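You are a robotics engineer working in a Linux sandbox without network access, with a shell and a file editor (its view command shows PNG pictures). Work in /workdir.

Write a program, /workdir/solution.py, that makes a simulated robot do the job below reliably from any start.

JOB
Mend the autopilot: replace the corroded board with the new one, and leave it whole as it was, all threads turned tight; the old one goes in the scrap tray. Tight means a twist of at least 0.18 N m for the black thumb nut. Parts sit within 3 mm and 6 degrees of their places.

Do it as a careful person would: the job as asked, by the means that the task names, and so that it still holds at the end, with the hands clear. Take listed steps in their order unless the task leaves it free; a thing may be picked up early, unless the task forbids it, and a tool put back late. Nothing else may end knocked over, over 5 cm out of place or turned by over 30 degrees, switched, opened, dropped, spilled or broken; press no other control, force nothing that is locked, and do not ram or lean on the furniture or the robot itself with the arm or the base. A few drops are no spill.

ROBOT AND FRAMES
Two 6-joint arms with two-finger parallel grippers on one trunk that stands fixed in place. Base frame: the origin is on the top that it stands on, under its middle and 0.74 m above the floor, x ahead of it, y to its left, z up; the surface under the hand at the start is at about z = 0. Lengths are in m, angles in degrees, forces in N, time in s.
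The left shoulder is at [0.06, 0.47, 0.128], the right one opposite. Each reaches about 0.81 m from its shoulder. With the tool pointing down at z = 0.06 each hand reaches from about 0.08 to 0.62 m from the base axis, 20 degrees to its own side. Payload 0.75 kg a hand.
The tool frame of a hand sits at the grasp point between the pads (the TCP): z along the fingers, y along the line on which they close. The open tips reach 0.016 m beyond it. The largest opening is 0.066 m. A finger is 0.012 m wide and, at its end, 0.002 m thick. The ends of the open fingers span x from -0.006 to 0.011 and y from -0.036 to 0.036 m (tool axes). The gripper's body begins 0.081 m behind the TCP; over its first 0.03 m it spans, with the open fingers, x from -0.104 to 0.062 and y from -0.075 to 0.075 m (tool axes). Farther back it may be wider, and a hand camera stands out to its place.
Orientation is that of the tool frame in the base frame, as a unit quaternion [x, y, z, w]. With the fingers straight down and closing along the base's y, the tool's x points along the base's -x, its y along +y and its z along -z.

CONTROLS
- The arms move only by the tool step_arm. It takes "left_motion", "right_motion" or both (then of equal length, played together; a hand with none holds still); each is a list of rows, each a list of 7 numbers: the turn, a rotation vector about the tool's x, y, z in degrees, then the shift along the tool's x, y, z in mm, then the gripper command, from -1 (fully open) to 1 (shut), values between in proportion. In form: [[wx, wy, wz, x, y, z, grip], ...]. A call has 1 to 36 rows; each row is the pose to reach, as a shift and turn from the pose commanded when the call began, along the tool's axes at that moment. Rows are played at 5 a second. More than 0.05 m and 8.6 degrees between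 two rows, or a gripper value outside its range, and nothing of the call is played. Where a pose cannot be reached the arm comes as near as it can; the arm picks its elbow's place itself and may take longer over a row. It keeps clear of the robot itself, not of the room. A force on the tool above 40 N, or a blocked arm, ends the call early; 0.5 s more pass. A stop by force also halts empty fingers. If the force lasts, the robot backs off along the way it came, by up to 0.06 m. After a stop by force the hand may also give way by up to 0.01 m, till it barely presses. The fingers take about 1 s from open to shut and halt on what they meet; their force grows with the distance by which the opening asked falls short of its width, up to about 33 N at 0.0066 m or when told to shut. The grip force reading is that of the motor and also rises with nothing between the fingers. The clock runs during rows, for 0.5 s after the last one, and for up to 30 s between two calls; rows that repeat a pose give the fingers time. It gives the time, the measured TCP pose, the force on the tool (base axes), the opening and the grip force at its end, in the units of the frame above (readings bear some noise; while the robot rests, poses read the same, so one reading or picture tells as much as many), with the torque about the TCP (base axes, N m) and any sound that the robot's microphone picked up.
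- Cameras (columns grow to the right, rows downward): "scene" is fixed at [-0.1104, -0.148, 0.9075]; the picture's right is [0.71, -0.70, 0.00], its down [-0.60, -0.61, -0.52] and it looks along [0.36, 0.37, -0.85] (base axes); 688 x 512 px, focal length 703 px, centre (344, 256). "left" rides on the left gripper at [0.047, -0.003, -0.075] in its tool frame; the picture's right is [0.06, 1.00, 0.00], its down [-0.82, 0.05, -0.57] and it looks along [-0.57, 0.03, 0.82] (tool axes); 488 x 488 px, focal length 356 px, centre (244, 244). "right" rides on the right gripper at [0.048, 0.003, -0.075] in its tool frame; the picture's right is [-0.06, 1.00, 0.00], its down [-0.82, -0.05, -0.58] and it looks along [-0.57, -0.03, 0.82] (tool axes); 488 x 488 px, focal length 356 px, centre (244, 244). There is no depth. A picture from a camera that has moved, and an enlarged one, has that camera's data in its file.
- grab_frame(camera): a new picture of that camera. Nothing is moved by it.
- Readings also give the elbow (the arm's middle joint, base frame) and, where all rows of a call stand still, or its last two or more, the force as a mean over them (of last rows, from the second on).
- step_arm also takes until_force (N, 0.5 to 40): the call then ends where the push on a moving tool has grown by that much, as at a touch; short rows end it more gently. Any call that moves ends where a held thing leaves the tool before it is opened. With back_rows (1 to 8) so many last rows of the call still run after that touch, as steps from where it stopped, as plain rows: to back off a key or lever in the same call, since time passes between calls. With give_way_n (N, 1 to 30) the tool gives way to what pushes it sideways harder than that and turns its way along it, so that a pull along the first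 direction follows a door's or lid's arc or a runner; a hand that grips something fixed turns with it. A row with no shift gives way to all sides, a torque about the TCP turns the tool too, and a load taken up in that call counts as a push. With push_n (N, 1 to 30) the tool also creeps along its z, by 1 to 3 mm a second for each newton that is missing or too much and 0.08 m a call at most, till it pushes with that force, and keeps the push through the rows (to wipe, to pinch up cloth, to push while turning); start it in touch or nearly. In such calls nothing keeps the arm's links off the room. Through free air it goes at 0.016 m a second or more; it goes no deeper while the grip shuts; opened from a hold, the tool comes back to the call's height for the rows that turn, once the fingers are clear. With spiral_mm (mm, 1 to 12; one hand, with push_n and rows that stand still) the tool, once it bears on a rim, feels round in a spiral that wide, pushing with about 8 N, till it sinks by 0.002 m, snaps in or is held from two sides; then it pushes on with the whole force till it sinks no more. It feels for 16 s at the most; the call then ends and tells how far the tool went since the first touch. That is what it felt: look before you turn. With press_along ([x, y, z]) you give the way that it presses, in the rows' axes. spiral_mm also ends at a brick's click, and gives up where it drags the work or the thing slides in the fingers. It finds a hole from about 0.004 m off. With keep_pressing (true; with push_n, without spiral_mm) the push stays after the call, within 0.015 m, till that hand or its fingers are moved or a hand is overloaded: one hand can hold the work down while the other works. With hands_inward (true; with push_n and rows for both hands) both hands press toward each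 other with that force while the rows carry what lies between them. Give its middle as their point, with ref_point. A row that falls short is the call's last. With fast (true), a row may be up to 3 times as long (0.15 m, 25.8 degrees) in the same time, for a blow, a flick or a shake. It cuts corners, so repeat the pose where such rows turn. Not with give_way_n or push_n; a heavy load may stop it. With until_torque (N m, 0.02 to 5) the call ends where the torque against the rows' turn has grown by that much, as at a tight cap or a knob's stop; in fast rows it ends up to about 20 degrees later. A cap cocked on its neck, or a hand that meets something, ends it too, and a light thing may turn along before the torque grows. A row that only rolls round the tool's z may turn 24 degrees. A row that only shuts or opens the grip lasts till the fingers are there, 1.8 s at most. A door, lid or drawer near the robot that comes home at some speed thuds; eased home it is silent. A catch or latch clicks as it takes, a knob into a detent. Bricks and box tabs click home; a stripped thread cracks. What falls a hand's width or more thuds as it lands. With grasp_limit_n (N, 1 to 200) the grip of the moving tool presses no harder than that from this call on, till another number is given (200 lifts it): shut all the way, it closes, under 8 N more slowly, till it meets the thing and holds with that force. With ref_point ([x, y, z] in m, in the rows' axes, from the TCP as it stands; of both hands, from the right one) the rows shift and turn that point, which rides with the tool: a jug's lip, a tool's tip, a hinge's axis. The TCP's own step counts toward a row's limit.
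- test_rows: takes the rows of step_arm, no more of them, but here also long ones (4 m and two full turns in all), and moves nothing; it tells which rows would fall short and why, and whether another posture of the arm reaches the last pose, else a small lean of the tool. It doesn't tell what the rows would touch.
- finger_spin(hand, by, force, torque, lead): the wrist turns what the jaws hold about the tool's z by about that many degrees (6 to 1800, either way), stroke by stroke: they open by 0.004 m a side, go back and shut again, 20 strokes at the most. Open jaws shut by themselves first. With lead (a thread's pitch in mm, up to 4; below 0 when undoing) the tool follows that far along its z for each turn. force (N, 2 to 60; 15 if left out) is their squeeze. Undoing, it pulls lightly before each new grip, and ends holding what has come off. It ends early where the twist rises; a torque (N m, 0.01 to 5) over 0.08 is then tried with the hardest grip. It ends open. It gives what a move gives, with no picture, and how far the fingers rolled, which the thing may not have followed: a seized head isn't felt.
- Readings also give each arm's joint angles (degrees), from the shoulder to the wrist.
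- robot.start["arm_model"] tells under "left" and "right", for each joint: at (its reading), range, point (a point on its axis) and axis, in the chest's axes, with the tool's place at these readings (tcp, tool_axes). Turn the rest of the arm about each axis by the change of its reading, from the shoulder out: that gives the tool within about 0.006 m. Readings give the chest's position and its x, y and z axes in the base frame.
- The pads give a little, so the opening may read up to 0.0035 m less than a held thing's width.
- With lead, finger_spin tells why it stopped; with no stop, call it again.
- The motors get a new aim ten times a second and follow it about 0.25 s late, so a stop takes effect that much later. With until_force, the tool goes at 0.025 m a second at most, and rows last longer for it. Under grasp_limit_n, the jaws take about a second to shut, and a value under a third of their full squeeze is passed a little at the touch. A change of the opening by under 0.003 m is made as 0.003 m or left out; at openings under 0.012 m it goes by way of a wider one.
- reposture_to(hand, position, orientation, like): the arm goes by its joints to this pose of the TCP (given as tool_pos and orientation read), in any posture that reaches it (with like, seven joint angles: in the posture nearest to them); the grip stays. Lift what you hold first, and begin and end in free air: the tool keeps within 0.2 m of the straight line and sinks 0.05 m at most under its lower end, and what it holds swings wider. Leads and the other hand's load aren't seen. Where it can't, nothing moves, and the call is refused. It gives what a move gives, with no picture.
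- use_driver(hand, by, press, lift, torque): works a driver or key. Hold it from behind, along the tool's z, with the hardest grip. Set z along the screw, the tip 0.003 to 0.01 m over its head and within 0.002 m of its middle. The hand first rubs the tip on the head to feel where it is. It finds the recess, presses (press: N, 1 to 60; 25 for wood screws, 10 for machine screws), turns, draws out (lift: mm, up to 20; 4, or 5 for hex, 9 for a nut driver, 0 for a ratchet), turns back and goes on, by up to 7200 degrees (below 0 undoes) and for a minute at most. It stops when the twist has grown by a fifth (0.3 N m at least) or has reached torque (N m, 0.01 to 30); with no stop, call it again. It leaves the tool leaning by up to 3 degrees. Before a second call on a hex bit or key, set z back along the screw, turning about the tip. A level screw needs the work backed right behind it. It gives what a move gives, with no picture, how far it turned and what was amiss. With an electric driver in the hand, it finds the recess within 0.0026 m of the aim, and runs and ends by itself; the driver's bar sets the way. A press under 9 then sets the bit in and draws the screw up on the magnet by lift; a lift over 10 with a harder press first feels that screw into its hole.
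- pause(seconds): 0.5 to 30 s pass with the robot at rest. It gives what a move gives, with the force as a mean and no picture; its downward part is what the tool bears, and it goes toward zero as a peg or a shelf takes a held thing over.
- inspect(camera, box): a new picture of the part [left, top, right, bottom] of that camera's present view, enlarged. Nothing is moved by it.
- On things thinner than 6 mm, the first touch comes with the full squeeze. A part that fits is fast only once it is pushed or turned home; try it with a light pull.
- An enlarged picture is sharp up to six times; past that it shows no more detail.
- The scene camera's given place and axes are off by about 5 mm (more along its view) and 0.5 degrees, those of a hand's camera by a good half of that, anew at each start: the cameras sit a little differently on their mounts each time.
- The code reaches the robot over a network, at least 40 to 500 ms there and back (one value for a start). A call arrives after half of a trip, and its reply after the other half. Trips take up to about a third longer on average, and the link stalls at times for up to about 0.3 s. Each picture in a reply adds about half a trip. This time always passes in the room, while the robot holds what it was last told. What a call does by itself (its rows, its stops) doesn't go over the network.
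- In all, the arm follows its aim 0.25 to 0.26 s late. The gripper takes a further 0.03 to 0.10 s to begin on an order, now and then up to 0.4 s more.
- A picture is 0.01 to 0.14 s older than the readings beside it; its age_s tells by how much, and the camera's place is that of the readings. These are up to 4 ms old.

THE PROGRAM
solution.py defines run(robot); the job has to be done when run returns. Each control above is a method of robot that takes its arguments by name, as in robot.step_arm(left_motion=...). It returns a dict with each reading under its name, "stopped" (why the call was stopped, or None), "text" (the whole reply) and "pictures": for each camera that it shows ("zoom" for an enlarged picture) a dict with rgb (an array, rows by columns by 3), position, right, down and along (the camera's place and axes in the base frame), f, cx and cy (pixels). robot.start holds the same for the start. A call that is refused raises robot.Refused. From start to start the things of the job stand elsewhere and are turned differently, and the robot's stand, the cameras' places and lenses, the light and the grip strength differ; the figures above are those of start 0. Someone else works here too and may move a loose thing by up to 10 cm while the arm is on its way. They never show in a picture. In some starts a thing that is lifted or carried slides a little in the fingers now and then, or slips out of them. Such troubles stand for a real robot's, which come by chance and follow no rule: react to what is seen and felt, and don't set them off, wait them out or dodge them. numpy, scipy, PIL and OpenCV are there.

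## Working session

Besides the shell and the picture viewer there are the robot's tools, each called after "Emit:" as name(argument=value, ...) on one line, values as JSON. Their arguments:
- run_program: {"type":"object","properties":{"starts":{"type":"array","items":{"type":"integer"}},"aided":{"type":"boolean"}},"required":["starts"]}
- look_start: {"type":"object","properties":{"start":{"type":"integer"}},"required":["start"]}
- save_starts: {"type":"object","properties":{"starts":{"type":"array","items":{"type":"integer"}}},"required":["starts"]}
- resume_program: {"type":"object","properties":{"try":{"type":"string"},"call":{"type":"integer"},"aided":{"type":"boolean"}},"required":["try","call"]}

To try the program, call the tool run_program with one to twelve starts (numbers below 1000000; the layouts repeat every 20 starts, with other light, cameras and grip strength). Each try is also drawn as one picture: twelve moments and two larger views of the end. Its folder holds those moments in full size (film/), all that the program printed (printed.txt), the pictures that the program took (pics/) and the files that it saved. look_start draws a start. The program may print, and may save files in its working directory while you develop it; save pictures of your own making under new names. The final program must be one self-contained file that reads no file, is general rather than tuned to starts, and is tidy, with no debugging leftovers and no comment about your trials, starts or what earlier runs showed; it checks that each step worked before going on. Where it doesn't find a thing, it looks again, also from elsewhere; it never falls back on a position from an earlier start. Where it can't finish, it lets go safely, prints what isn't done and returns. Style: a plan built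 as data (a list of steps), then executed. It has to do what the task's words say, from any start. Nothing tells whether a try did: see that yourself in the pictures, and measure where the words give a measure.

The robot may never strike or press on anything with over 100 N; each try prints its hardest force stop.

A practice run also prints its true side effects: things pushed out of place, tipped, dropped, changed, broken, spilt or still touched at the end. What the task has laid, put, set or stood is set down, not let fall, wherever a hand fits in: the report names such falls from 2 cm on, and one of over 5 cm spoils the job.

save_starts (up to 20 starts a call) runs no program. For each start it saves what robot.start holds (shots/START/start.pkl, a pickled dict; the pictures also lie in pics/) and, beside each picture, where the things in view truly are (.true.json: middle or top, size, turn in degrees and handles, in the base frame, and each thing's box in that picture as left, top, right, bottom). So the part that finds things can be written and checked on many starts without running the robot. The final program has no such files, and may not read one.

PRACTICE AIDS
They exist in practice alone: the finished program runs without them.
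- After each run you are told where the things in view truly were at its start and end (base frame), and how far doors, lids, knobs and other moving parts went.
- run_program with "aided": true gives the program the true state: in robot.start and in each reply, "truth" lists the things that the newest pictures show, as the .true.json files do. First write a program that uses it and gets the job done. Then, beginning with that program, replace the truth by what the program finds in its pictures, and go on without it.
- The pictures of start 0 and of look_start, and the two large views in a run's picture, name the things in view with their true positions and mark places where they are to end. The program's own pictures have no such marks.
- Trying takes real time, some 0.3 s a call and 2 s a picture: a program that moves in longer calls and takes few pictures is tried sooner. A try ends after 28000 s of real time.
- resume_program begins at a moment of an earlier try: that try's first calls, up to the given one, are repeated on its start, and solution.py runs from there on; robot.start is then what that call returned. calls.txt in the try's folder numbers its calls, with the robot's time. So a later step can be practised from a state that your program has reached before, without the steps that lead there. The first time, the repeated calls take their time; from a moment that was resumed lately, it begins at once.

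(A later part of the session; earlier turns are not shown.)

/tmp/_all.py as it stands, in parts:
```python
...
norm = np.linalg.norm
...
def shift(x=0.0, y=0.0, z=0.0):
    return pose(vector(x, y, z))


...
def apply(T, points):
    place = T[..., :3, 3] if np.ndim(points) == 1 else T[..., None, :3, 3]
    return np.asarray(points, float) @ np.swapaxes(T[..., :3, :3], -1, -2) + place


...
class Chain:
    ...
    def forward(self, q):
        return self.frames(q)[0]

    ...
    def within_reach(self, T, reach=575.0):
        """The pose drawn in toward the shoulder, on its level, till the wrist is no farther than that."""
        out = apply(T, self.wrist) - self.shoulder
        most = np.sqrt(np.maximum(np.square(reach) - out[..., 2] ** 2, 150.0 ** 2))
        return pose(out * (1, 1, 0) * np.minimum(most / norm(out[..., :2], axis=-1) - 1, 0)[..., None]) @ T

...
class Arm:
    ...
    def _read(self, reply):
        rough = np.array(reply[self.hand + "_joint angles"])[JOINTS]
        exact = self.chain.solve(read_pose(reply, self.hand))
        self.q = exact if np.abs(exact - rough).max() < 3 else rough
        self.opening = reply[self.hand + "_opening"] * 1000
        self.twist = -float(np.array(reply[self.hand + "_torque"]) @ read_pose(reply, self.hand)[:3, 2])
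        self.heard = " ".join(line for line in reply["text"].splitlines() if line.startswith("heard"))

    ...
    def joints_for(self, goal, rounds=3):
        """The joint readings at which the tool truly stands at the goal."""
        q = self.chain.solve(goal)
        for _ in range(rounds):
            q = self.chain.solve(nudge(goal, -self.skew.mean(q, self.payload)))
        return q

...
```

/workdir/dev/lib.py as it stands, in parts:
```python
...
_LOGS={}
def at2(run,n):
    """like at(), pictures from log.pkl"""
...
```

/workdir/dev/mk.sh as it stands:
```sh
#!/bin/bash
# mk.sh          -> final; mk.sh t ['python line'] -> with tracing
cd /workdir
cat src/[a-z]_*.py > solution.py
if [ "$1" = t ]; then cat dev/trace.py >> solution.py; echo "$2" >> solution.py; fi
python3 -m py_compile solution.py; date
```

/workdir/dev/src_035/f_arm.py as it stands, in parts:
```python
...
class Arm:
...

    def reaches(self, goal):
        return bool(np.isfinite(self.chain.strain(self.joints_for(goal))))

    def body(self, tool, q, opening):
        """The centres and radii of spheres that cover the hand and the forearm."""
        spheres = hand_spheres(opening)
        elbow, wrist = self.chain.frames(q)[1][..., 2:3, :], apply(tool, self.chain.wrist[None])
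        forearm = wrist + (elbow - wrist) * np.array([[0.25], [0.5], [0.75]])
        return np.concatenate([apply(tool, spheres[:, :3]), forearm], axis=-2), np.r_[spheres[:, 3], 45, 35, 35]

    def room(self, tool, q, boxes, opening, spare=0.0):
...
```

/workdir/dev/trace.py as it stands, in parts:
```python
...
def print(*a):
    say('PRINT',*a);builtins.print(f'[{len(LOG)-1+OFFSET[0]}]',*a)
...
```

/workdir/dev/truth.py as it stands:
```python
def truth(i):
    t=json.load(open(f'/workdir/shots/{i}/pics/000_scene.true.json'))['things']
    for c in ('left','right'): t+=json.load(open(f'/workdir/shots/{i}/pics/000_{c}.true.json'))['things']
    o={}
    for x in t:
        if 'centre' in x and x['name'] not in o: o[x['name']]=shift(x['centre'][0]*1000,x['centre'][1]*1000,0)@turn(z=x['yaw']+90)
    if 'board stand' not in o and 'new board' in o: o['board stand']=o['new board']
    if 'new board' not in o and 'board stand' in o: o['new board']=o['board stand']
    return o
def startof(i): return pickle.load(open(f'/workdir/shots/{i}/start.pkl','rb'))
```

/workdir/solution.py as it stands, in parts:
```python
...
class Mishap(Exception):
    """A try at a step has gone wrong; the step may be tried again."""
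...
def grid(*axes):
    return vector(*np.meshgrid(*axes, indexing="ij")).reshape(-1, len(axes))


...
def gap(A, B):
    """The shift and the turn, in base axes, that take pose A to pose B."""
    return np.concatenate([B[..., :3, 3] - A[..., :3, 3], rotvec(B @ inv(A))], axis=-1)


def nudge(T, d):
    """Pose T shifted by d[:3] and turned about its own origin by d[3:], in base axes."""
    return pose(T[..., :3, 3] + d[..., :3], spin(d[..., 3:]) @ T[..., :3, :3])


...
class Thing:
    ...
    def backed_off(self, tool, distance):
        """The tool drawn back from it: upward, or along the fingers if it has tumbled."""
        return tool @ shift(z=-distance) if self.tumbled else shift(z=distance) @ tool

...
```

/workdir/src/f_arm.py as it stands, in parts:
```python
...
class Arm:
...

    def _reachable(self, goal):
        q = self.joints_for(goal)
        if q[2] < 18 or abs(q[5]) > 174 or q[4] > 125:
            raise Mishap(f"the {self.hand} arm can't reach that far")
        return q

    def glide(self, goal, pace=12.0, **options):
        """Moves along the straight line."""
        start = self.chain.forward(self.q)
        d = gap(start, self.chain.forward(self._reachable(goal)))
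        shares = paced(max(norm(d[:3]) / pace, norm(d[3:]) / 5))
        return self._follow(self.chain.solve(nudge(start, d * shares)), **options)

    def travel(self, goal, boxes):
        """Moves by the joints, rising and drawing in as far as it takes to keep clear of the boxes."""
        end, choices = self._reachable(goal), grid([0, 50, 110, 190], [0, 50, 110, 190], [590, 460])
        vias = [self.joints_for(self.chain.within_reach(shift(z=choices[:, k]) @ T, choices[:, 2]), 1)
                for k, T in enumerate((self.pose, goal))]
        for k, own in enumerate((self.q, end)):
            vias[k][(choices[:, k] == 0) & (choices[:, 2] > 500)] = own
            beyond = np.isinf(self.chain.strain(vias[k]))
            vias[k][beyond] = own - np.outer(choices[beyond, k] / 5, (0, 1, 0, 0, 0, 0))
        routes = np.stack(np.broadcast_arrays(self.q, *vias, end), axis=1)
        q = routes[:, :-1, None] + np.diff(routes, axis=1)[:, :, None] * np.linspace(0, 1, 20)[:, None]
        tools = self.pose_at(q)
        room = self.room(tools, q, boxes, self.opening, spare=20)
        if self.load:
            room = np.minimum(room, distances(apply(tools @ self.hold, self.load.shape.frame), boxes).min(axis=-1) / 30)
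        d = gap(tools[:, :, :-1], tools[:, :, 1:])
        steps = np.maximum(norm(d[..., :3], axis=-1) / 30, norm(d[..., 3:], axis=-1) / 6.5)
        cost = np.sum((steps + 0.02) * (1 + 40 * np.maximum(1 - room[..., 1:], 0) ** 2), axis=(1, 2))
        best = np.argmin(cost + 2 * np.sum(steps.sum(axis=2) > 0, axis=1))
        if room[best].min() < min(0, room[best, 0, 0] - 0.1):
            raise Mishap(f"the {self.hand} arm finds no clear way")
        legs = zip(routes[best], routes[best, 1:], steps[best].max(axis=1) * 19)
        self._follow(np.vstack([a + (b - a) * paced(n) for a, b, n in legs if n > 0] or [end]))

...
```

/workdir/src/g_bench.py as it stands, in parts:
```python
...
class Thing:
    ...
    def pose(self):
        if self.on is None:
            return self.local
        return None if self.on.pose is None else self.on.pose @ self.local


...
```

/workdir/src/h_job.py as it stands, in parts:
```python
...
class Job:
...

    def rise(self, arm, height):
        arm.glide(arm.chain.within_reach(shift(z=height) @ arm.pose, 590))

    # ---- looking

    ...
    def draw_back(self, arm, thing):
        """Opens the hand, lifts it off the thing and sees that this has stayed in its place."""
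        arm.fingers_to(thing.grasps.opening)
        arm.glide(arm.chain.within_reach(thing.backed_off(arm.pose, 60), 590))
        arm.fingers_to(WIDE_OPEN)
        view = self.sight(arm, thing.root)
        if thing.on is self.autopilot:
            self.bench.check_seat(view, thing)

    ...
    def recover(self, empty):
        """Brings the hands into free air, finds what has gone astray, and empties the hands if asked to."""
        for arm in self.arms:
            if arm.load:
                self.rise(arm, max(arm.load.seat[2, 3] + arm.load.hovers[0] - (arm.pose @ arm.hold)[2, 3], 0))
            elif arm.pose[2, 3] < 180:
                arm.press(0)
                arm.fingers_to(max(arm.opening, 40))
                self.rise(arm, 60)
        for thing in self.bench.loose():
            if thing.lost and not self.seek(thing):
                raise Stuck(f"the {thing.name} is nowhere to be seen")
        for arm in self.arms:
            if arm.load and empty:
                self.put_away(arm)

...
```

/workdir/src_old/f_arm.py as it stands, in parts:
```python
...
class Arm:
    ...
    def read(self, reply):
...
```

```bash
cd /workdir; cat > /tmp/t1.py <<'E'
exec(open('/workdir/dev/lib.py').read())
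job=at2('040_start2',144) if False else None
import glob
run='040_start2'
print(glob.glob('/workdir/runs/040_start2*'))
L=pickle.load(open('/workdir/runs/040_start2/log.pkl','rb'))
_LOGS[run]=L
class R:
    def grab_frame(s,camera): return L[144][2]
class U(pickle.Unpickler):
    def persistent_load(s,i): return R() if i=='R' else globals()[i]
_,job,off=U(open('/workdir/runs/040_start2/ck_look144.pkl','rb')).load()
arm=job.arms[1]
for n in (148,149,151,153,154,155,158,159):
    arm._read(L[n][2]);g=shift(z=60)@arm.pose
    print(n,arm.q,arm.pose[:3,3],'|',arm.joints_for(g),arm.joints_for(arm.chain.within_reach(g,590)),arm.joints_for(arm.chain.within_reach(g,575)))
c=arm.chain
print(norm(c.points[2]-c.shoulder),norm(c.points[4]-c.points[2]))
for e in (15,18,20,24,30,40):
    q=np.array([0,30,e,0,60,0.]);print(e,norm(apply(c.forward(q),c.wrist)-c.shoulder))
E
OMP_NUM_THREADS=1 python3 /tmp/t1.py
```

```text
['/workdir/runs/040_start22', '/workdir/runs/040_start2', '/workdir/runs/040_start210', '/workdir/runs/040_start206', '/workdir/runs/040_start20', '/workdir/runs/040_start21', '/workdir/runs/040_start209', '/workdir/runs/040_start207', '/workdir/runs/040_start25']
148 [ 40.35  47.01  59.07  16.75  62.2  -54.44] [461.65 -57.44  17.68] | [ 40.35  43.79  53.39  15.63  70.73 -51.7 ] [ 40.35  43.79  53.39  15.63  70.73 -51.7 ] [ 40.35  43.79  53.39  15.63  70.73 -51.7 ]
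149 [ 40.39  45.16  54.69  15.77  69.08 -52.3 ] [460.58 -57.97  56.99] | [ 40.4   43.63  45.97  14.96  78.91 -49.45] [ 40.4   43.63  45.97  14.96  78.91 -49.45] [ 40.4   43.63  45.97  14.96  78.91 -49.45]
151 [ 40.43  45.26  33.1   14.45  89.55 -46.28] [460.68 -58.51 168.15] | [ 40.44  50.96  11.22  14.96 105.14 -42.12] [ 40.43  48.26  15.23  14.87 103.9  -42.47] [ 40.44  36.81  36.82  14.47  94.16 -45.07]
153 [ 40.47  45.06  33.23  14.56  89.5  -46.23] [459.87 -58.12 169.66] | [ 40.48  50.82  11.22  15.07 105.15 -42.01] [ 40.48  48.06  15.33  14.98 103.86 -42.38] [ 40.49  36.66  36.84  14.58  94.18 -44.99]
154 [ 40.45  45.07  33.84  14.57  89.14 -46.53] [459.87 -58.33 166.15] | [ 40.47  51.13  11.22  15.08 105.11 -42.24] [ 40.46  48.55  15.07  15.   103.89 -42.58] [ 40.47  37.05  36.79  14.59  94.09 -45.22]
155 [ 40.45  45.27  33.27  14.46  89.4  -46.46] [460.57 -58.22 167.24] | [ 40.46  51.04  11.22  14.96 105.08 -42.27] [ 40.46  48.39  15.16  14.88 103.85 -42.62] [ 40.47  36.92  36.81  14.48  94.09 -45.23]
158 [ 40.44  45.29  30.55  14.58  90.94 -46.49] [460.79 -57.59 181.89] | [ 40.46  49.8   11.22  15.1  105.21 -42.63] [ 40.45  46.38  16.2   15.   103.72 -43.05] [ 40.46  35.27  37.02  14.61  94.42 -45.56]
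159 [ 45.17  28.2   36.83   0.05 115.13   1.11] [ 373.03 -149.47  291.44] | [ 45.18  36.53  11.22   0.1  132.37   1.2 ] [ 45.17  28.52  22.75   0.08 128.88   1.17] [ 45.17  18.87  39.28   0.06 122.03   1.14]
305.8274840494228 300.0506790524296
15 605.5490116547822
18 604.8188345482059
20 604.1017435116031
24 602.1158410487345
30 597.7626438111768
40 586.874646877721
```

```bash
cd /workdir; cp -r src dev/src_040; python3 - <<'E'
import re
p='src/f_arm.py';s=open(p).read()
old=s[s.index("    def _reachable(self, goal):"):s.index("    def glide(")]
new='''    def reaches(self, goal):
        q = self.joints_for(goal)
        return q[2] > 18 and abs(q[5]) < 174 and q[4] < 125

    def _reachable(self, goal):
        if not self.reaches(goal):
            raise Mishap(f"the {self.hand} arm can't reach that far")
        return self.joints_for(goal)

'''
s=s.replace(old,new)
s=s.replace('''    def travel(self, goal, boxes):''','''    def retreat(self, goal):
        """Glides toward the goal, drawing in or stopping short where the joints don't reach it."""
        for share, reach in grid([1, 0.6, 0.3], [590, 575]):
            T = self.chain.within_reach(nudge(self.pose, share * gap(self.pose, goal)), reach)
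            if self.reaches(T):
                self.glide(T)
                return

    def rise(self, height):
        self.retreat(shift(z=height) @ self.pose)

    def travel(self, goal, boxes):''')
open(p,'w').write(s)
p='src/h_job.py';s=open(p).read()
s=s.replace('''    def rise(self, arm, height):
        arm.glide(arm.chain.within_reach(shift(z=height) @ arm.pose, 590))

''','')
s=s.replace("arm.glide(arm.chain.within_reach(thing.backed_off(arm.pose, 60), 590))","arm.retreat(thing.backed_off(arm.pose, 60))")
s=s.replace("self.rise(arm, ","arm.rise(")
open(p,'w').write(s)
E
grep -n "rise(\|retreat" src/*.py; awk 'length>120' src/*.py; python3 -m pyflakes --version 2>/dev/null; bash dev/mk.sh t "DROP.update({'bar':2}); ONLY=(0,1,2,3,4,5,6,11)"; grep -n "^DROP\|^ONLY\|^ALT\|ONLY=" solution.py | tail; cat runs/040_start2/solution.py 2>/dev/null | tail -2
```

```text
src/f_arm.py:209:    def retreat(self, goal):
src/f_arm.py:217:    def rise(self, height):
src/f_arm.py:218:        self.retreat(shift(z=height) @ self.pose)
src/h_job.py:284:        arm.retreat(thing.backed_off(arm.pose, 60))
src/h_job.py:461:                arm.rise(max(arm.load.seat[2, 3] + arm.load.hovers[0] - (arm.pose @ arm.hold)[2, 3], 0))
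src/h_job.py:465:                arm.rise(60)
src/h_job.py:495:                arm.rise(100)
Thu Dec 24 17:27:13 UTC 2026
2014:DROP={}
2054:RESUME=None;UNTIL=99;SAVE=True;ONLY=()
2082:ALT=None
2087:DROP.update({'bar':2}); ONLY=(0,1,2,3,4,5,6,11)
    if ALT: DROP.update(ALT[int(abs(robot.start['left_tool_pos'][0])*1e4)%len(ALT)])
ALT=[{"bar":1},{"bar":2}];ROWS=(2,12);TRIES=5;ONLY={0,1,2,3,4,5,6,11}
```

```bash
cd /workdir; bash dev/mk.sh t 'ALT=[{"bar":1},{"bar":2}];ROWS=(2,12);ONLY={0,1,2,3,4,5,6,11}'
```

```text
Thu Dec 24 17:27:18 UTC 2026
```

Emit:
run_program(starts=[2], aided=true)

```text
start 2: the program ran to its end; ended at 410 s after 177 calls; force stops 0; side effects: none; picture: runs/041_start2/film.png
truly, at the start (base frame, m): autopilot cover middle [0.36, 0.0, 0.07], turned -90.0 degrees; new board middle [0.339, -0.262, 0.038], turned -82.0 degrees; black thumb nut middle [0.36, 0.076, 0.112], turned -90.0 degrees; black thumb nut middle [0.36, -0.076, 0.112], turned -90.0 degrees; scrap tray top [0.38, 0.314, 0.004], turned -67.0 degrees; board stand middle [0.339, -0.262, 0.008], turned -82.0 degrees; scrap tray middle [0.38, 0.314, 0.018], turned -67.0 degrees; leaflet middle [0.666, 0.104, 0.133], turned -97.0 degrees
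truly, at the end (base frame, m): retaining bar middle [0.36, 0.0, 0.093], turned -90.0 degrees; autopilot cover middle [0.116, 0.222, 0.054], turned 0.0 degrees; compass board middle [0.36, 0.042, 0.053], turned -90.0 degrees; processor board middle [0.36, -0.042, 0.053], turned -90.0 degrees; new board middle [0.339, -0.262, 0.038], turned -82.0 degrees; black thumb nut middle [0.177, 0.01, 0.008], turned -144.0 degrees; black thumb nut middle [0.203, -0.104, 0.008], turned -141.0 degrees; corroded board middle [0.36, 0.0, 0.053], turned -90.0 degrees; scrap tray top [0.38, 0.314, 0.004], turned -67.0 degrees; board stand middle [0.339, -0.262, 0.008], turned -82.0 degrees; leaflet middle [0.666, 0.104, 0.133], turned -97.0 degrees; scrap tray middle [0.38, 0.314, 0.018], turned -67.0 degrees
[150]   the bar slipped out of the fingers
```

```bash
cd /workdir; bash dev/mk.sh; wc -l solution.py; tail -3 solution.py; cp solution.py dev/solution_042.py
```

```text
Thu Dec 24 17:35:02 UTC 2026
1904 solution.py
            print(f"Stopped: {trouble}. Not done: " + "; ".join(step[0] for step in PLAN[number:]))
            return
    print("The autopilot is mended.")
```

Emit:
run_program(starts=[166,167,168,169,170,171,172,173,174,175,176,177])

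```text
start 166: the program ran to its end; ended at 934 s after 362 calls; force stops 0; side effects: none; picture: runs/042_start166/film.png
truly, at the start (base frame, m): autopilot cover middle [0.31, 0.0, 0.07], turned -90.0 degrees; new board middle [0.238, -0.185, 0.038], turned -120.0 degrees; black thumb nut middle [0.31, 0.076, 0.112], turned -90.0 degrees; black thumb nut middle [0.31, -0.076, 0.112], turned -90.0 degrees; board stand middle [0.238, -0.185, 0.008], turned -120.0 degrees; scrap tray middle [0.214, 0.227, 0.018], turned -79.0 degrees; leaflet middle [0.584, -0.098, 0.133], turned -95.0 degrees
truly, at the end (base frame, m): autopilot cover middle [0.31, -0.001, 0.07], turned -90.0 degrees; black thumb nut middle [0.31, 0.076, 0.112], turned -106.0 degrees; black thumb nut middle [0.31, -0.076, 0.112], turned -83.0 degrees; corroded board middle [0.216, 0.225, 0.037], turned 146.0 degrees; scrap tray top [0.215, 0.226, 0.004], turned -79.0 degrees; scrap tray middle [0.215, 0.226, 0.018], turned -79.0 degrees; board stand middle [0.237, -0.186, 0.008], turned -120.0 degrees
find the things
undo the left nut
lay the left nut aside
undo the right nut
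lay the right nut aside
lift off the cover
lift off the bar
pick out the corroded board
put the corroded board in the tray
see which way round the new board stands
plug in the new board
put the bar back
put the cover back
screw the right nut on tight
screw the left nut on tight
take the hands clear
The autopilot is mended.

start 167: the program ran to its end; ended at 944 s after 349 calls; force stops 0; side effects: none; picture: runs/042_start167/film.png
truly, at the start (base frame, m): autopilot cover middle [0.21, -0.1, 0.07], turned -90.0 degrees; new board middle [0.05, -0.274, 0.038], turned -83.0 degrees; black thumb nut middle [0.21, -0.024, 0.112], turned -90.0 degrees; black thumb nut middle [0.21, -0.176, 0.112], turned -90.0 degrees; scrap tray top [0.187, 0.279, 0.004], turned -102.0 degrees; leaflet middle [0.472, -0.099, 0.133], turned -78.0 degrees; board stand middle [0.05, -0.274, 0.008], turned -83.0 degrees; scrap tray middle [0.187, 0.279, 0.018], turned -102.0 degrees
truly, at the end (base frame, m): autopilot cover middle [0.21, -0.1, 0.07], turned -90.0 degrees; black thumb nut middle [0.21, -0.024, 0.112], turned 145.0 degrees; black thumb nut middle [0.21, -0.176, 0.112], turned -58.0 degrees; corroded board middle [0.187, 0.278, 0.037], turned -57.0 degrees; scrap tray top [0.187, 0.279, 0.004], turned -102.0 degrees; scrap tray middle [0.187, 0.279, 0.018], turned -102.0 degrees; board stand middle [0.05, -0.274, 0.008], turned -84.0 degrees; leaflet middle [0.472, -0.099, 0.133], turned -78.0 degrees
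find the things
undo the left nut
lay the left nut aside
undo the right nut
lay the right nut aside
lift off the cover
lift off the bar
pick out the corroded board
put the corroded board in the tray
see which way round the new board stands
plug in the new board
put the bar back
put the cover back
screw the right nut on tight
screw the left nut on tight
take the hands clear
The autopilot is mended.

start 168: the program ran to its end; ended at 808 s after 341 calls; force stops 0; side effects: none; picture: runs/042_start168/film.png
truly, at the start (base frame, m): autopilot cover middle [0.31, 0.0, 0.07], turned -90.0 degrees; new board middle [0.155, -0.147, 0.038], turned -71.0 degrees; black thumb nut middle [0.31, 0.076, 0.112], turned -90.0 degrees; black thumb nut middle [0.31, -0.076, 0.112], turned -90.0 degrees; scrap tray top [0.097, 0.251, 0.004], turned -95.0 degrees; board stand middle [0.155, -0.147, 0.008], turned -71.0 degrees; scrap tray middle [0.097, 0.251, 0.018], turned -95.0 degrees; leaflet middle [0.583, 0.085, 0.133], turned -96.0 degrees
truly, at the end (base frame, m): autopilot cover middle [0.311, -0.001, 0.07], turned -90.0 degrees; black thumb nut middle [0.31, 0.076, 0.112], turned -75.0 degrees; black thumb nut middle [0.31, -0.076, 0.112], turned -48.0 degrees; corroded board middle [0.096, 0.25, 0.037], turned 115.0 degrees; scrap tray top [0.097, 0.251, 0.004], turned -95.0 degrees; scrap tray middle [0.097, 0.251, 0.018], turned -95.0 degrees; board stand middle [0.155, -0.148, 0.008], turned -70.0 degrees
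find the things
undo the left nut
lay the left nut aside
undo the right nut
lay the right nut aside
lift off the cover
lift off the bar
pick out the corroded board
put the corroded board in the tray
see which way round the new board stands
plug in the new board
put the bar back
put the cover back
screw the right nut on tight
screw the left nut on tight
take the hands clear
The autopilot is mended.

start 169: the program ran to its end; ended at 938 s after 354 calls; force stops 0; side effects: none; picture: runs/042_start169/film.png
truly, at the start (base frame, m): autopilot cover middle [0.31, 0.0, 0.07], turned -90.0 degrees; new board middle [0.306, -0.288, 0.038], turned -122.0 degrees; black thumb nut middle [0.31, 0.076, 0.112], turned -90.0 degrees; black thumb nut middle [0.31, -0.076, 0.112], turned -90.0 degrees; scrap tray top [0.279, 0.352, 0.004], turned -111.0 degrees; leaflet middle [0.569, 0.094, 0.133], turned -97.0 degrees; board stand middle [0.306, -0.288, 0.008], turned -122.0 degrees; scrap tray middle [0.279, 0.352, 0.018], turned -111.0 degrees
truly, at the end (base frame, m): autopilot cover middle [0.311, 0.001, 0.07], turned -90.0 degrees; black thumb nut middle [0.31, 0.076, 0.112], turned -45.0 degrees; black thumb nut middle [0.31, -0.076, 0.112], turned -57.0 degrees; corroded board middle [0.28, 0.353, 0.037], turned 175.0 degrees; scrap tray top [0.279, 0.352, 0.004], turned -111.0 degrees; scrap tray middle [0.279, 0.352, 0.018], turned -111.0 degrees; board stand middle [0.305, -0.289, 0.008], turned -122.0 degrees
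find the things
undo the left nut
lay the left nut aside
undo the right nut
lay the right nut aside
lift off the cover
lift off the bar
pick out the corroded board
put the corroded board in the tray
see which way round the new board stands
plug in the new board
put the bar back
put the cover back
screw the right nut on tight
screw the left nut on tight
take the hands clear
The autopilot is mended.

start 170: the program ran to its end; ended at 896 s after 351 calls; force stops 0; side effects: none; picture: runs/042_start170/film.png
truly, at the start (base frame, m): autopilot cover middle [0.36, 0.0, 0.07], turned -90.0 degrees; new board middle [0.32, -0.209, 0.038], turned -122.0 degrees; black thumb nut middle [0.36, 0.076, 0.112], turned -90.0 degrees; black thumb nut middle [0.36, -0.076, 0.112], turned -90.0 degrees; scrap tray top [0.337, 0.383, 0.004], turned -103.0 degrees; board stand middle [0.32, -0.209, 0.008], turned -122.0 degrees; leaflet middle [0.538, -0.008, 0.133], turned -95.0 degrees; scrap tray middle [0.337, 0.383, 0.018], turned -103.0 degrees
truly, at the end (base frame, m): autopilot cover middle [0.36, 0.001, 0.07], turned -90.0 degrees; black thumb nut middle [0.36, 0.076, 0.112], turned -30.0 degrees; black thumb nut middle [0.36, -0.076, 0.112], turned 12.0 degrees; corroded board middle [0.336, 0.38, 0.037], turned -163.0 degrees; scrap tray top [0.339, 0.382, 0.004], turned -103.0 degrees; scrap tray middle [0.339, 0.382, 0.018], turned -103.0 degrees; board stand middle [0.32, -0.209, 0.008], turned -122.0 degrees
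find the things
undo the left nut
lay the left nut aside
undo the right nut
lay the right nut aside
lift off the cover
lift off the bar
pick out the corroded board
put the corroded board in the tray
see which way round the new board stands
plug in the new board
put the bar back
put the cover back
screw the right nut on tight
screw the left nut on tight
take the hands clear
The autopilot is mended.

start 171: the program ran to its end; ended at 871 s after 377 calls; force stops 0; side effects: none; picture: runs/042_start171/film.png
truly, at the start (base frame, m): autopilot cover middle [0.26, -0.05, 0.07], turned -90.0 degrees; new board middle [0.167, -0.295, 0.038], turned -53.0 degrees; black thumb nut middle [0.26, 0.026, 0.112], turned -90.0 degrees; black thumb nut middle [0.26, -0.126, 0.112], turned -90.0 degrees; scrap tray top [0.259, 0.256, 0.004], turned -110.0 degrees; leaflet middle [0.53, 0.078, 0.133], turned -109.0 degrees; scrap tray middle [0.259, 0.256, 0.018], turned -110.0 degrees; board stand middle [0.167, -0.295, 0.008], turned -53.0 degrees
truly, at the end (base frame, m): autopilot cover middle [0.261, -0.05, 0.07], turned -90.0 degrees; black thumb nut middle [0.26, 0.026, 0.112], turned -52.0 degrees; black thumb nut middle [0.26, -0.126, 0.112], turned -8.0 degrees; corroded board middle [0.26, 0.252, 0.037], turned 175.0 degrees; scrap tray top [0.259, 0.255, 0.004], turned -110.0 degrees; scrap tray middle [0.259, 0.255, 0.018], turned -110.0 degrees; board stand middle [0.167, -0.295, 0.008], turned -53.0 degrees
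find the things
undo the left nut
lay the left nut aside
undo the right nut
lay the right nut aside
lift off the cover
lift off the bar
pick out the corroded board
put the corroded board in the tray
see which way round the new board stands
plug in the new board
put the bar back
put the cover back
screw the right nut on tight
  the right nut isn't where it was
screw the left nut on tight
take the hands clear
The autopilot is mended.

start 172: the program ran to its end; ended at 940 s after 364 calls; force stops 0; side effects: none; picture: runs/042_start172/film.png
truly, at the start (base frame, m): autopilot cover middle [0.31, 0.0, 0.07], turned -90.0 degrees; new board middle [0.148, -0.216, 0.038], turned -96.0 degrees; black thumb nut middle [0.31, 0.076, 0.112], turned -90.0 degrees; black thumb nut middle [0.31, -0.076, 0.112], turned -90.0 degrees; scrap tray top [0.22, 0.231, 0.004], turned -92.0 degrees; scrap tray middle [0.22, 0.231, 0.018], turned -92.0 degrees; leaflet middle [0.555, -0.021, 0.133], turned -110.0 degrees; board stand middle [0.148, -0.216, 0.008], turned -96.0 degrees
truly, at the end (base frame, m): autopilot cover middle [0.309, 0.0, 0.07], turned -90.0 degrees; black thumb nut middle [0.31, 0.076, 0.112], turned -73.0 degrees; black thumb nut middle [0.31, -0.076, 0.112], turned -41.0 degrees; corroded board middle [0.22, 0.228, 0.037], turned -92.0 degrees; scrap tray top [0.221, 0.23, 0.004], turned -92.0 degrees; scrap tray middle [0.221, 0.23, 0.018], turned -92.0 degrees; board stand middle [0.148, -0.216, 0.008], turned -96.0 degrees
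find the things
undo the left nut
lay the left nut aside
undo the right nut
lay the right nut aside
lift off the cover
lift off the bar
pick out the corroded board
put the corroded board in the tray
see which way round the new board stands
plug in the new board
put the bar back
put the cover back
  the cover isn't where it was
screw the right nut on tight
screw the left nut on tight
take the hands clear
The autopilot is mended.

start 173: the program ran to its end; ended at 926 s after 360 calls; force stops 0; side effects: none; picture: runs/042_start173/film.png
truly, at the start (base frame, m): autopilot cover middle [0.36, 0.0, 0.07], turned -90.0 degrees; new board middle [0.198, -0.177, 0.038], turned -72.0 degrees; black thumb nut middle [0.36, 0.076, 0.112], turned -90.0 degrees; black thumb nut middle [0.36, -0.076, 0.112], turned -90.0 degrees; scrap tray top [0.161, 0.21, 0.004], turned -102.0 degrees; board stand middle [0.198, -0.177, 0.008], turned -72.0 degrees; scrap tray middle [0.161, 0.21, 0.018], turned -102.0 degrees; leaflet middle [0.6, -0.137, 0.133], turned -107.0 degrees
truly, at the end (base frame, m): autopilot cover middle [0.36, 0.0, 0.07], turned -90.0 degrees; black thumb nut middle [0.36, 0.076, 0.112], turned -38.0 degrees; black thumb nut middle [0.36, -0.076, 0.112], turned 64.0 degrees; corroded board middle [0.163, 0.208, 0.037], turned -102.0 degrees; scrap tray top [0.163, 0.208, 0.004], turned -102.0 degrees; board stand middle [0.198, -0.178, 0.008], turned -72.0 degrees; scrap tray middle [0.163, 0.208, 0.018], turned -102.0 degrees
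find the things
undo the left nut
lay the left nut aside
undo the right nut
lay the right nut aside
lift off the cover
lift off the bar
pick out the corroded board
put the corroded board in the tray
see which way round the new board stands
plug in the new board
put the bar back
put the cover back
screw the right nut on tight
screw the left nut on tight
take the hands clear
The autopilot is mended.

start 174: the program ran to its end; ended at 776 s after 337 calls; force stops 0; side effects: none; picture: runs/042_start174/film.png
truly, at the start (base frame, m): autopilot cover middle [0.31, 0.15, 0.07], turned -90.0 degrees; new board middle [0.361, -0.025, 0.038], turned -95.0 degrees; black thumb nut middle [0.31, 0.226, 0.112], turned -90.0 degrees; black thumb nut middle [0.31, 0.074, 0.112], turned -90.0 degrees; scrap tray top [0.313, 0.49, 0.004], turned -64.0 degrees; scrap tray middle [0.313, 0.49, 0.018], turned -64.0 degrees; leaflet middle [0.587, 0.193, 0.133], turned -85.0 degrees
truly, at the end (base frame, m): autopilot cover middle [0.31, 0.15, 0.07], turned -90.0 degrees; black thumb nut middle [0.31, 0.226, 0.112], turned 59.0 degrees; black thumb nut middle [0.31, 0.074, 0.112], turned 45.0 degrees; corroded board middle [0.314, 0.491, 0.037], turned -154.0 degrees; scrap tray top [0.313, 0.49, 0.004], turned -64.0 degrees; scrap tray middle [0.313, 0.49, 0.018], turned -64.0 degrees; leaflet middle [0.587, 0.193, 0.133], turned -85.0 degrees
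find the things
undo the left nut
lay the left nut aside
undo the right nut
lay the right nut aside
lift off the cover
lift off the bar
pick out the corroded board
put the corroded board in the tray
see which way round the new board stands
plug in the new board
put the bar back
put the cover back
screw the right nut on tight
screw the left nut on tight
take the hands clear
The autopilot is mended.

start 175: the program ran to its end; ended at 908 s after 362 calls; force stops 0; side effects: none; picture: runs/042_start175/film.png
truly, at the start (base frame, m): autopilot cover middle [0.36, 0.05, 0.07], turned -90.0 degrees; new board middle [0.366, -0.162, 0.038], turned -99.0 degrees; black thumb nut middle [0.36, 0.126, 0.112], turned -90.0 degrees; black thumb nut middle [0.36, -0.026, 0.112], turned -90.0 degrees; scrap tray middle [0.234, 0.302, 0.018], turned -113.0 degrees; board stand middle [0.366, -0.162, 0.008], turned -99.0 degrees; leaflet middle [0.614, 0.133, 0.133], turned -81.0 degrees
truly, at the end (base frame, m): autopilot cover middle [0.36, 0.05, 0.07], turned -90.0 degrees; black thumb nut middle [0.36, 0.126, 0.112], turned -39.0 degrees; black thumb nut middle [0.36, -0.026, 0.112], turned -82.0 degrees; corroded board middle [0.232, 0.303, 0.037], turned 157.0 degrees; scrap tray top [0.234, 0.302, 0.004], turned -113.0 degrees; scrap tray middle [0.234, 0.302, 0.018], turned -113.0 degrees; board stand middle [0.366, -0.163, 0.008], turned -100.0 degrees
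find the things
undo the left nut
lay the left nut aside
undo the right nut
lay the right nut aside
lift off the cover
lift off the bar
pick out the corroded board
put the corroded board in the tray
see which way round the new board stands
plug in the new board
put the bar back
put the cover back
screw the right nut on tight
screw the left nut on tight
take the hands clear
The autopilot is mended.

start 176: the program ran to its end; ended at 1007 s after 361 calls; force stops 0; side effects: none; picture: runs/042_start176/film.png
truly, at the start (base frame, m): autopilot cover middle [0.21, 0.0, 0.07], turned -90.0 degrees; new board middle [0.28, -0.262, 0.038], turned -61.0 degrees; black thumb nut middle [0.21, 0.076, 0.112], turned -90.0 degrees; black thumb nut middle [0.21, -0.076, 0.112], turned -90.0 degrees; scrap tray top [0.182, 0.235, 0.004], turned -129.0 degrees; leaflet middle [0.437, 0.121, 0.133], turned -104.0 degrees; board stand middle [0.28, -0.262, 0.008], turned -61.0 degrees; scrap tray middle [0.182, 0.235, 0.018], turned -129.0 degrees
truly, at the end (base frame, m): autopilot cover middle [0.21, 0.001, 0.07], turned -90.0 degrees; black thumb nut middle [0.21, 0.076, 0.112], turned 3.0 degrees; black thumb nut middle [0.21, -0.076, 0.112], turned 178.0 degrees; corroded board middle [0.183, 0.233, 0.037], turned -84.0 degrees; scrap tray top [0.184, 0.234, 0.004], turned -129.0 degrees; board stand middle [0.28, -0.262, 0.008], turned -61.0 degrees; scrap tray middle [0.184, 0.234, 0.018], turned -129.0 degrees; leaflet middle [0.437, 0.121, 0.133], turned -104.0 degrees
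find the things
undo the left nut
lay the left nut aside
undo the right nut
lay the right nut aside
lift off the cover
lift off the bar
pick out the corroded board
put the corroded board in the tray
see which way round the new board stands
plug in the new board
put the bar back
  the bar isn't where it was
put the cover back
screw the right nut on tight
screw the left nut on tight
take the hands clear
The autopilot is mended.

start 177: the program ran to its end; ended at 861 s after 351 calls; force stops 0; side effects: none; picture: runs/042_start177/film.png
truly, at the start (base frame, m): autopilot cover middle [0.21, 0.0, 0.07], turned -90.0 degrees; new board middle [0.267, -0.186, 0.038], turned -52.0 degrees; black thumb nut middle [0.21, 0.076, 0.112], turned -90.0 degrees; black thumb nut middle [0.21, -0.076, 0.112], turned -90.0 degrees; scrap tray top [0.12, 0.226, 0.004], turned -51.0 degrees; leaflet middle [0.48, -0.019, 0.133], turned -85.0 degrees; board stand middle [0.267, -0.186, 0.008], turned -52.0 degrees; scrap tray middle [0.12, 0.226, 0.018], turned -51.0 degrees
truly, at the end (base frame, m): autopilot cover middle [0.21, 0.0, 0.07], turned -90.0 degrees; black thumb nut middle [0.21, 0.076, 0.112], turned -58.0 degrees; black thumb nut middle [0.21, -0.076, 0.112], turned 141.0 degrees; corroded board middle [0.121, 0.227, 0.037], turned -96.0 degrees; scrap tray top [0.121, 0.226, 0.004], turned -51.0 degrees; board stand middle [0.267, -0.187, 0.008], turned -52.0 degrees; scrap tray middle [0.121, 0.226, 0.018], turned -51.0 degrees
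find the things
undo the left nut
lay the left nut aside
undo the right nut
lay the right nut aside
lift off the cover
lift off the bar
pick out the corroded board
put the corroded board in the tray
see which way round the new board stands
plug in the new board
put the bar back
put the cover back
screw the right nut on tight
screw the left nut on tight
take the hands clear
The autopilot is mended.
```

View /workdir/runs/042_start176/film.png

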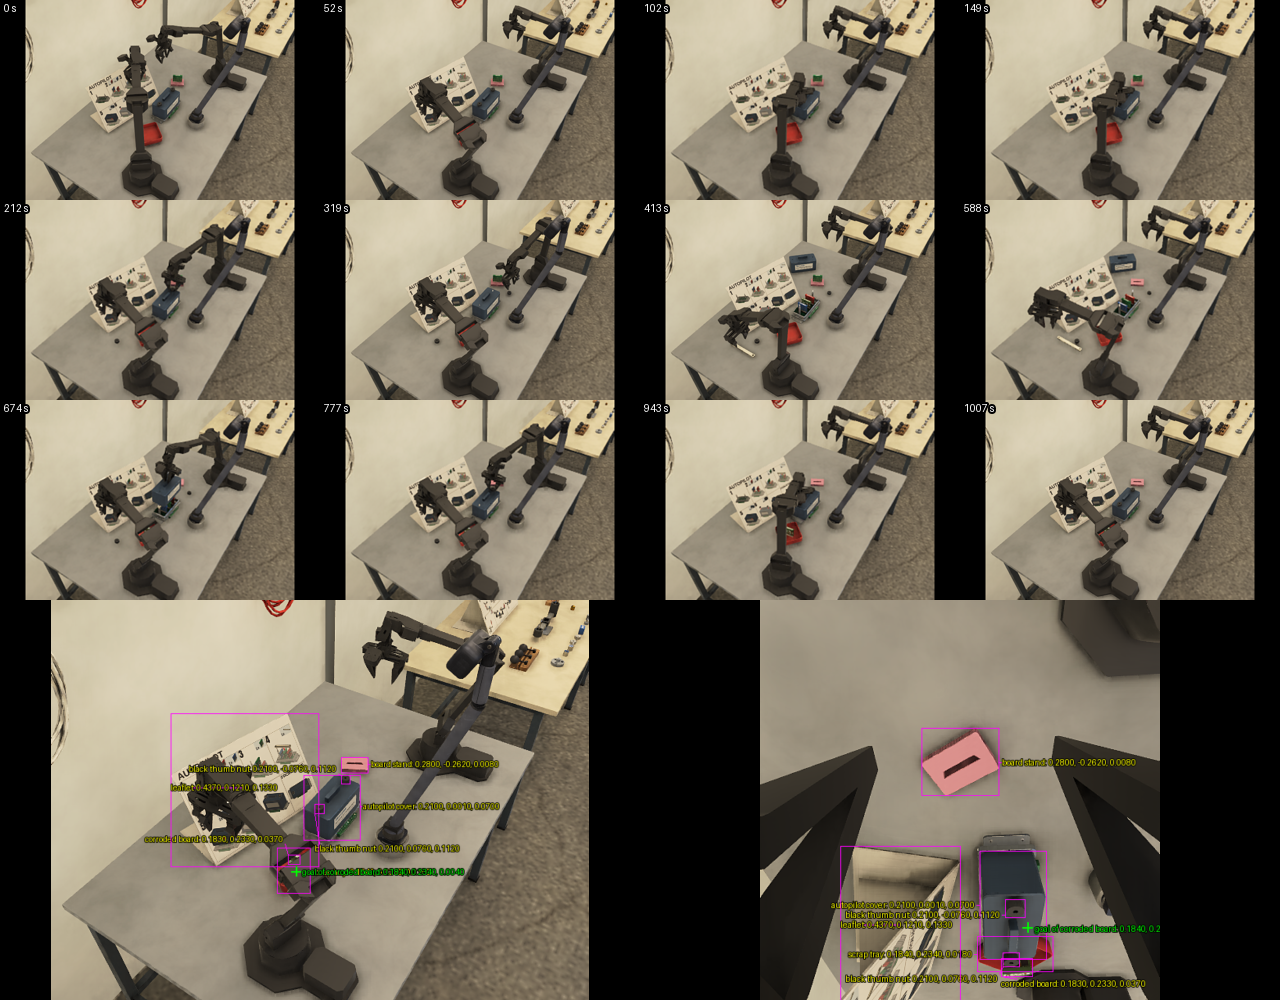

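```bash
cd /workdir; ls runs/042_start176 runs/042_start176/film; ls runs/042_start176/pics | wc -l; tail -5 runs/042_start176/calls.txt
```

```text
runs/042_start176:
calls.txt
film
film.png
pics
printed.txt
solution.py

runs/042_start176/film:
00_0s.png
01_52s.png
02_102s.png
03_149s.png
04_212s.png
05_319s.png
06_413s.png
07_588s.png
08_674s.png
09_777s.png
10_943s.png
11_1007s.png
140
357 995.3 s step_arm
358 995.8 s grab_frame
359 997.1 s grab_frame
360 1005.1 s step_arm
361 1006.7 s step_arm
```

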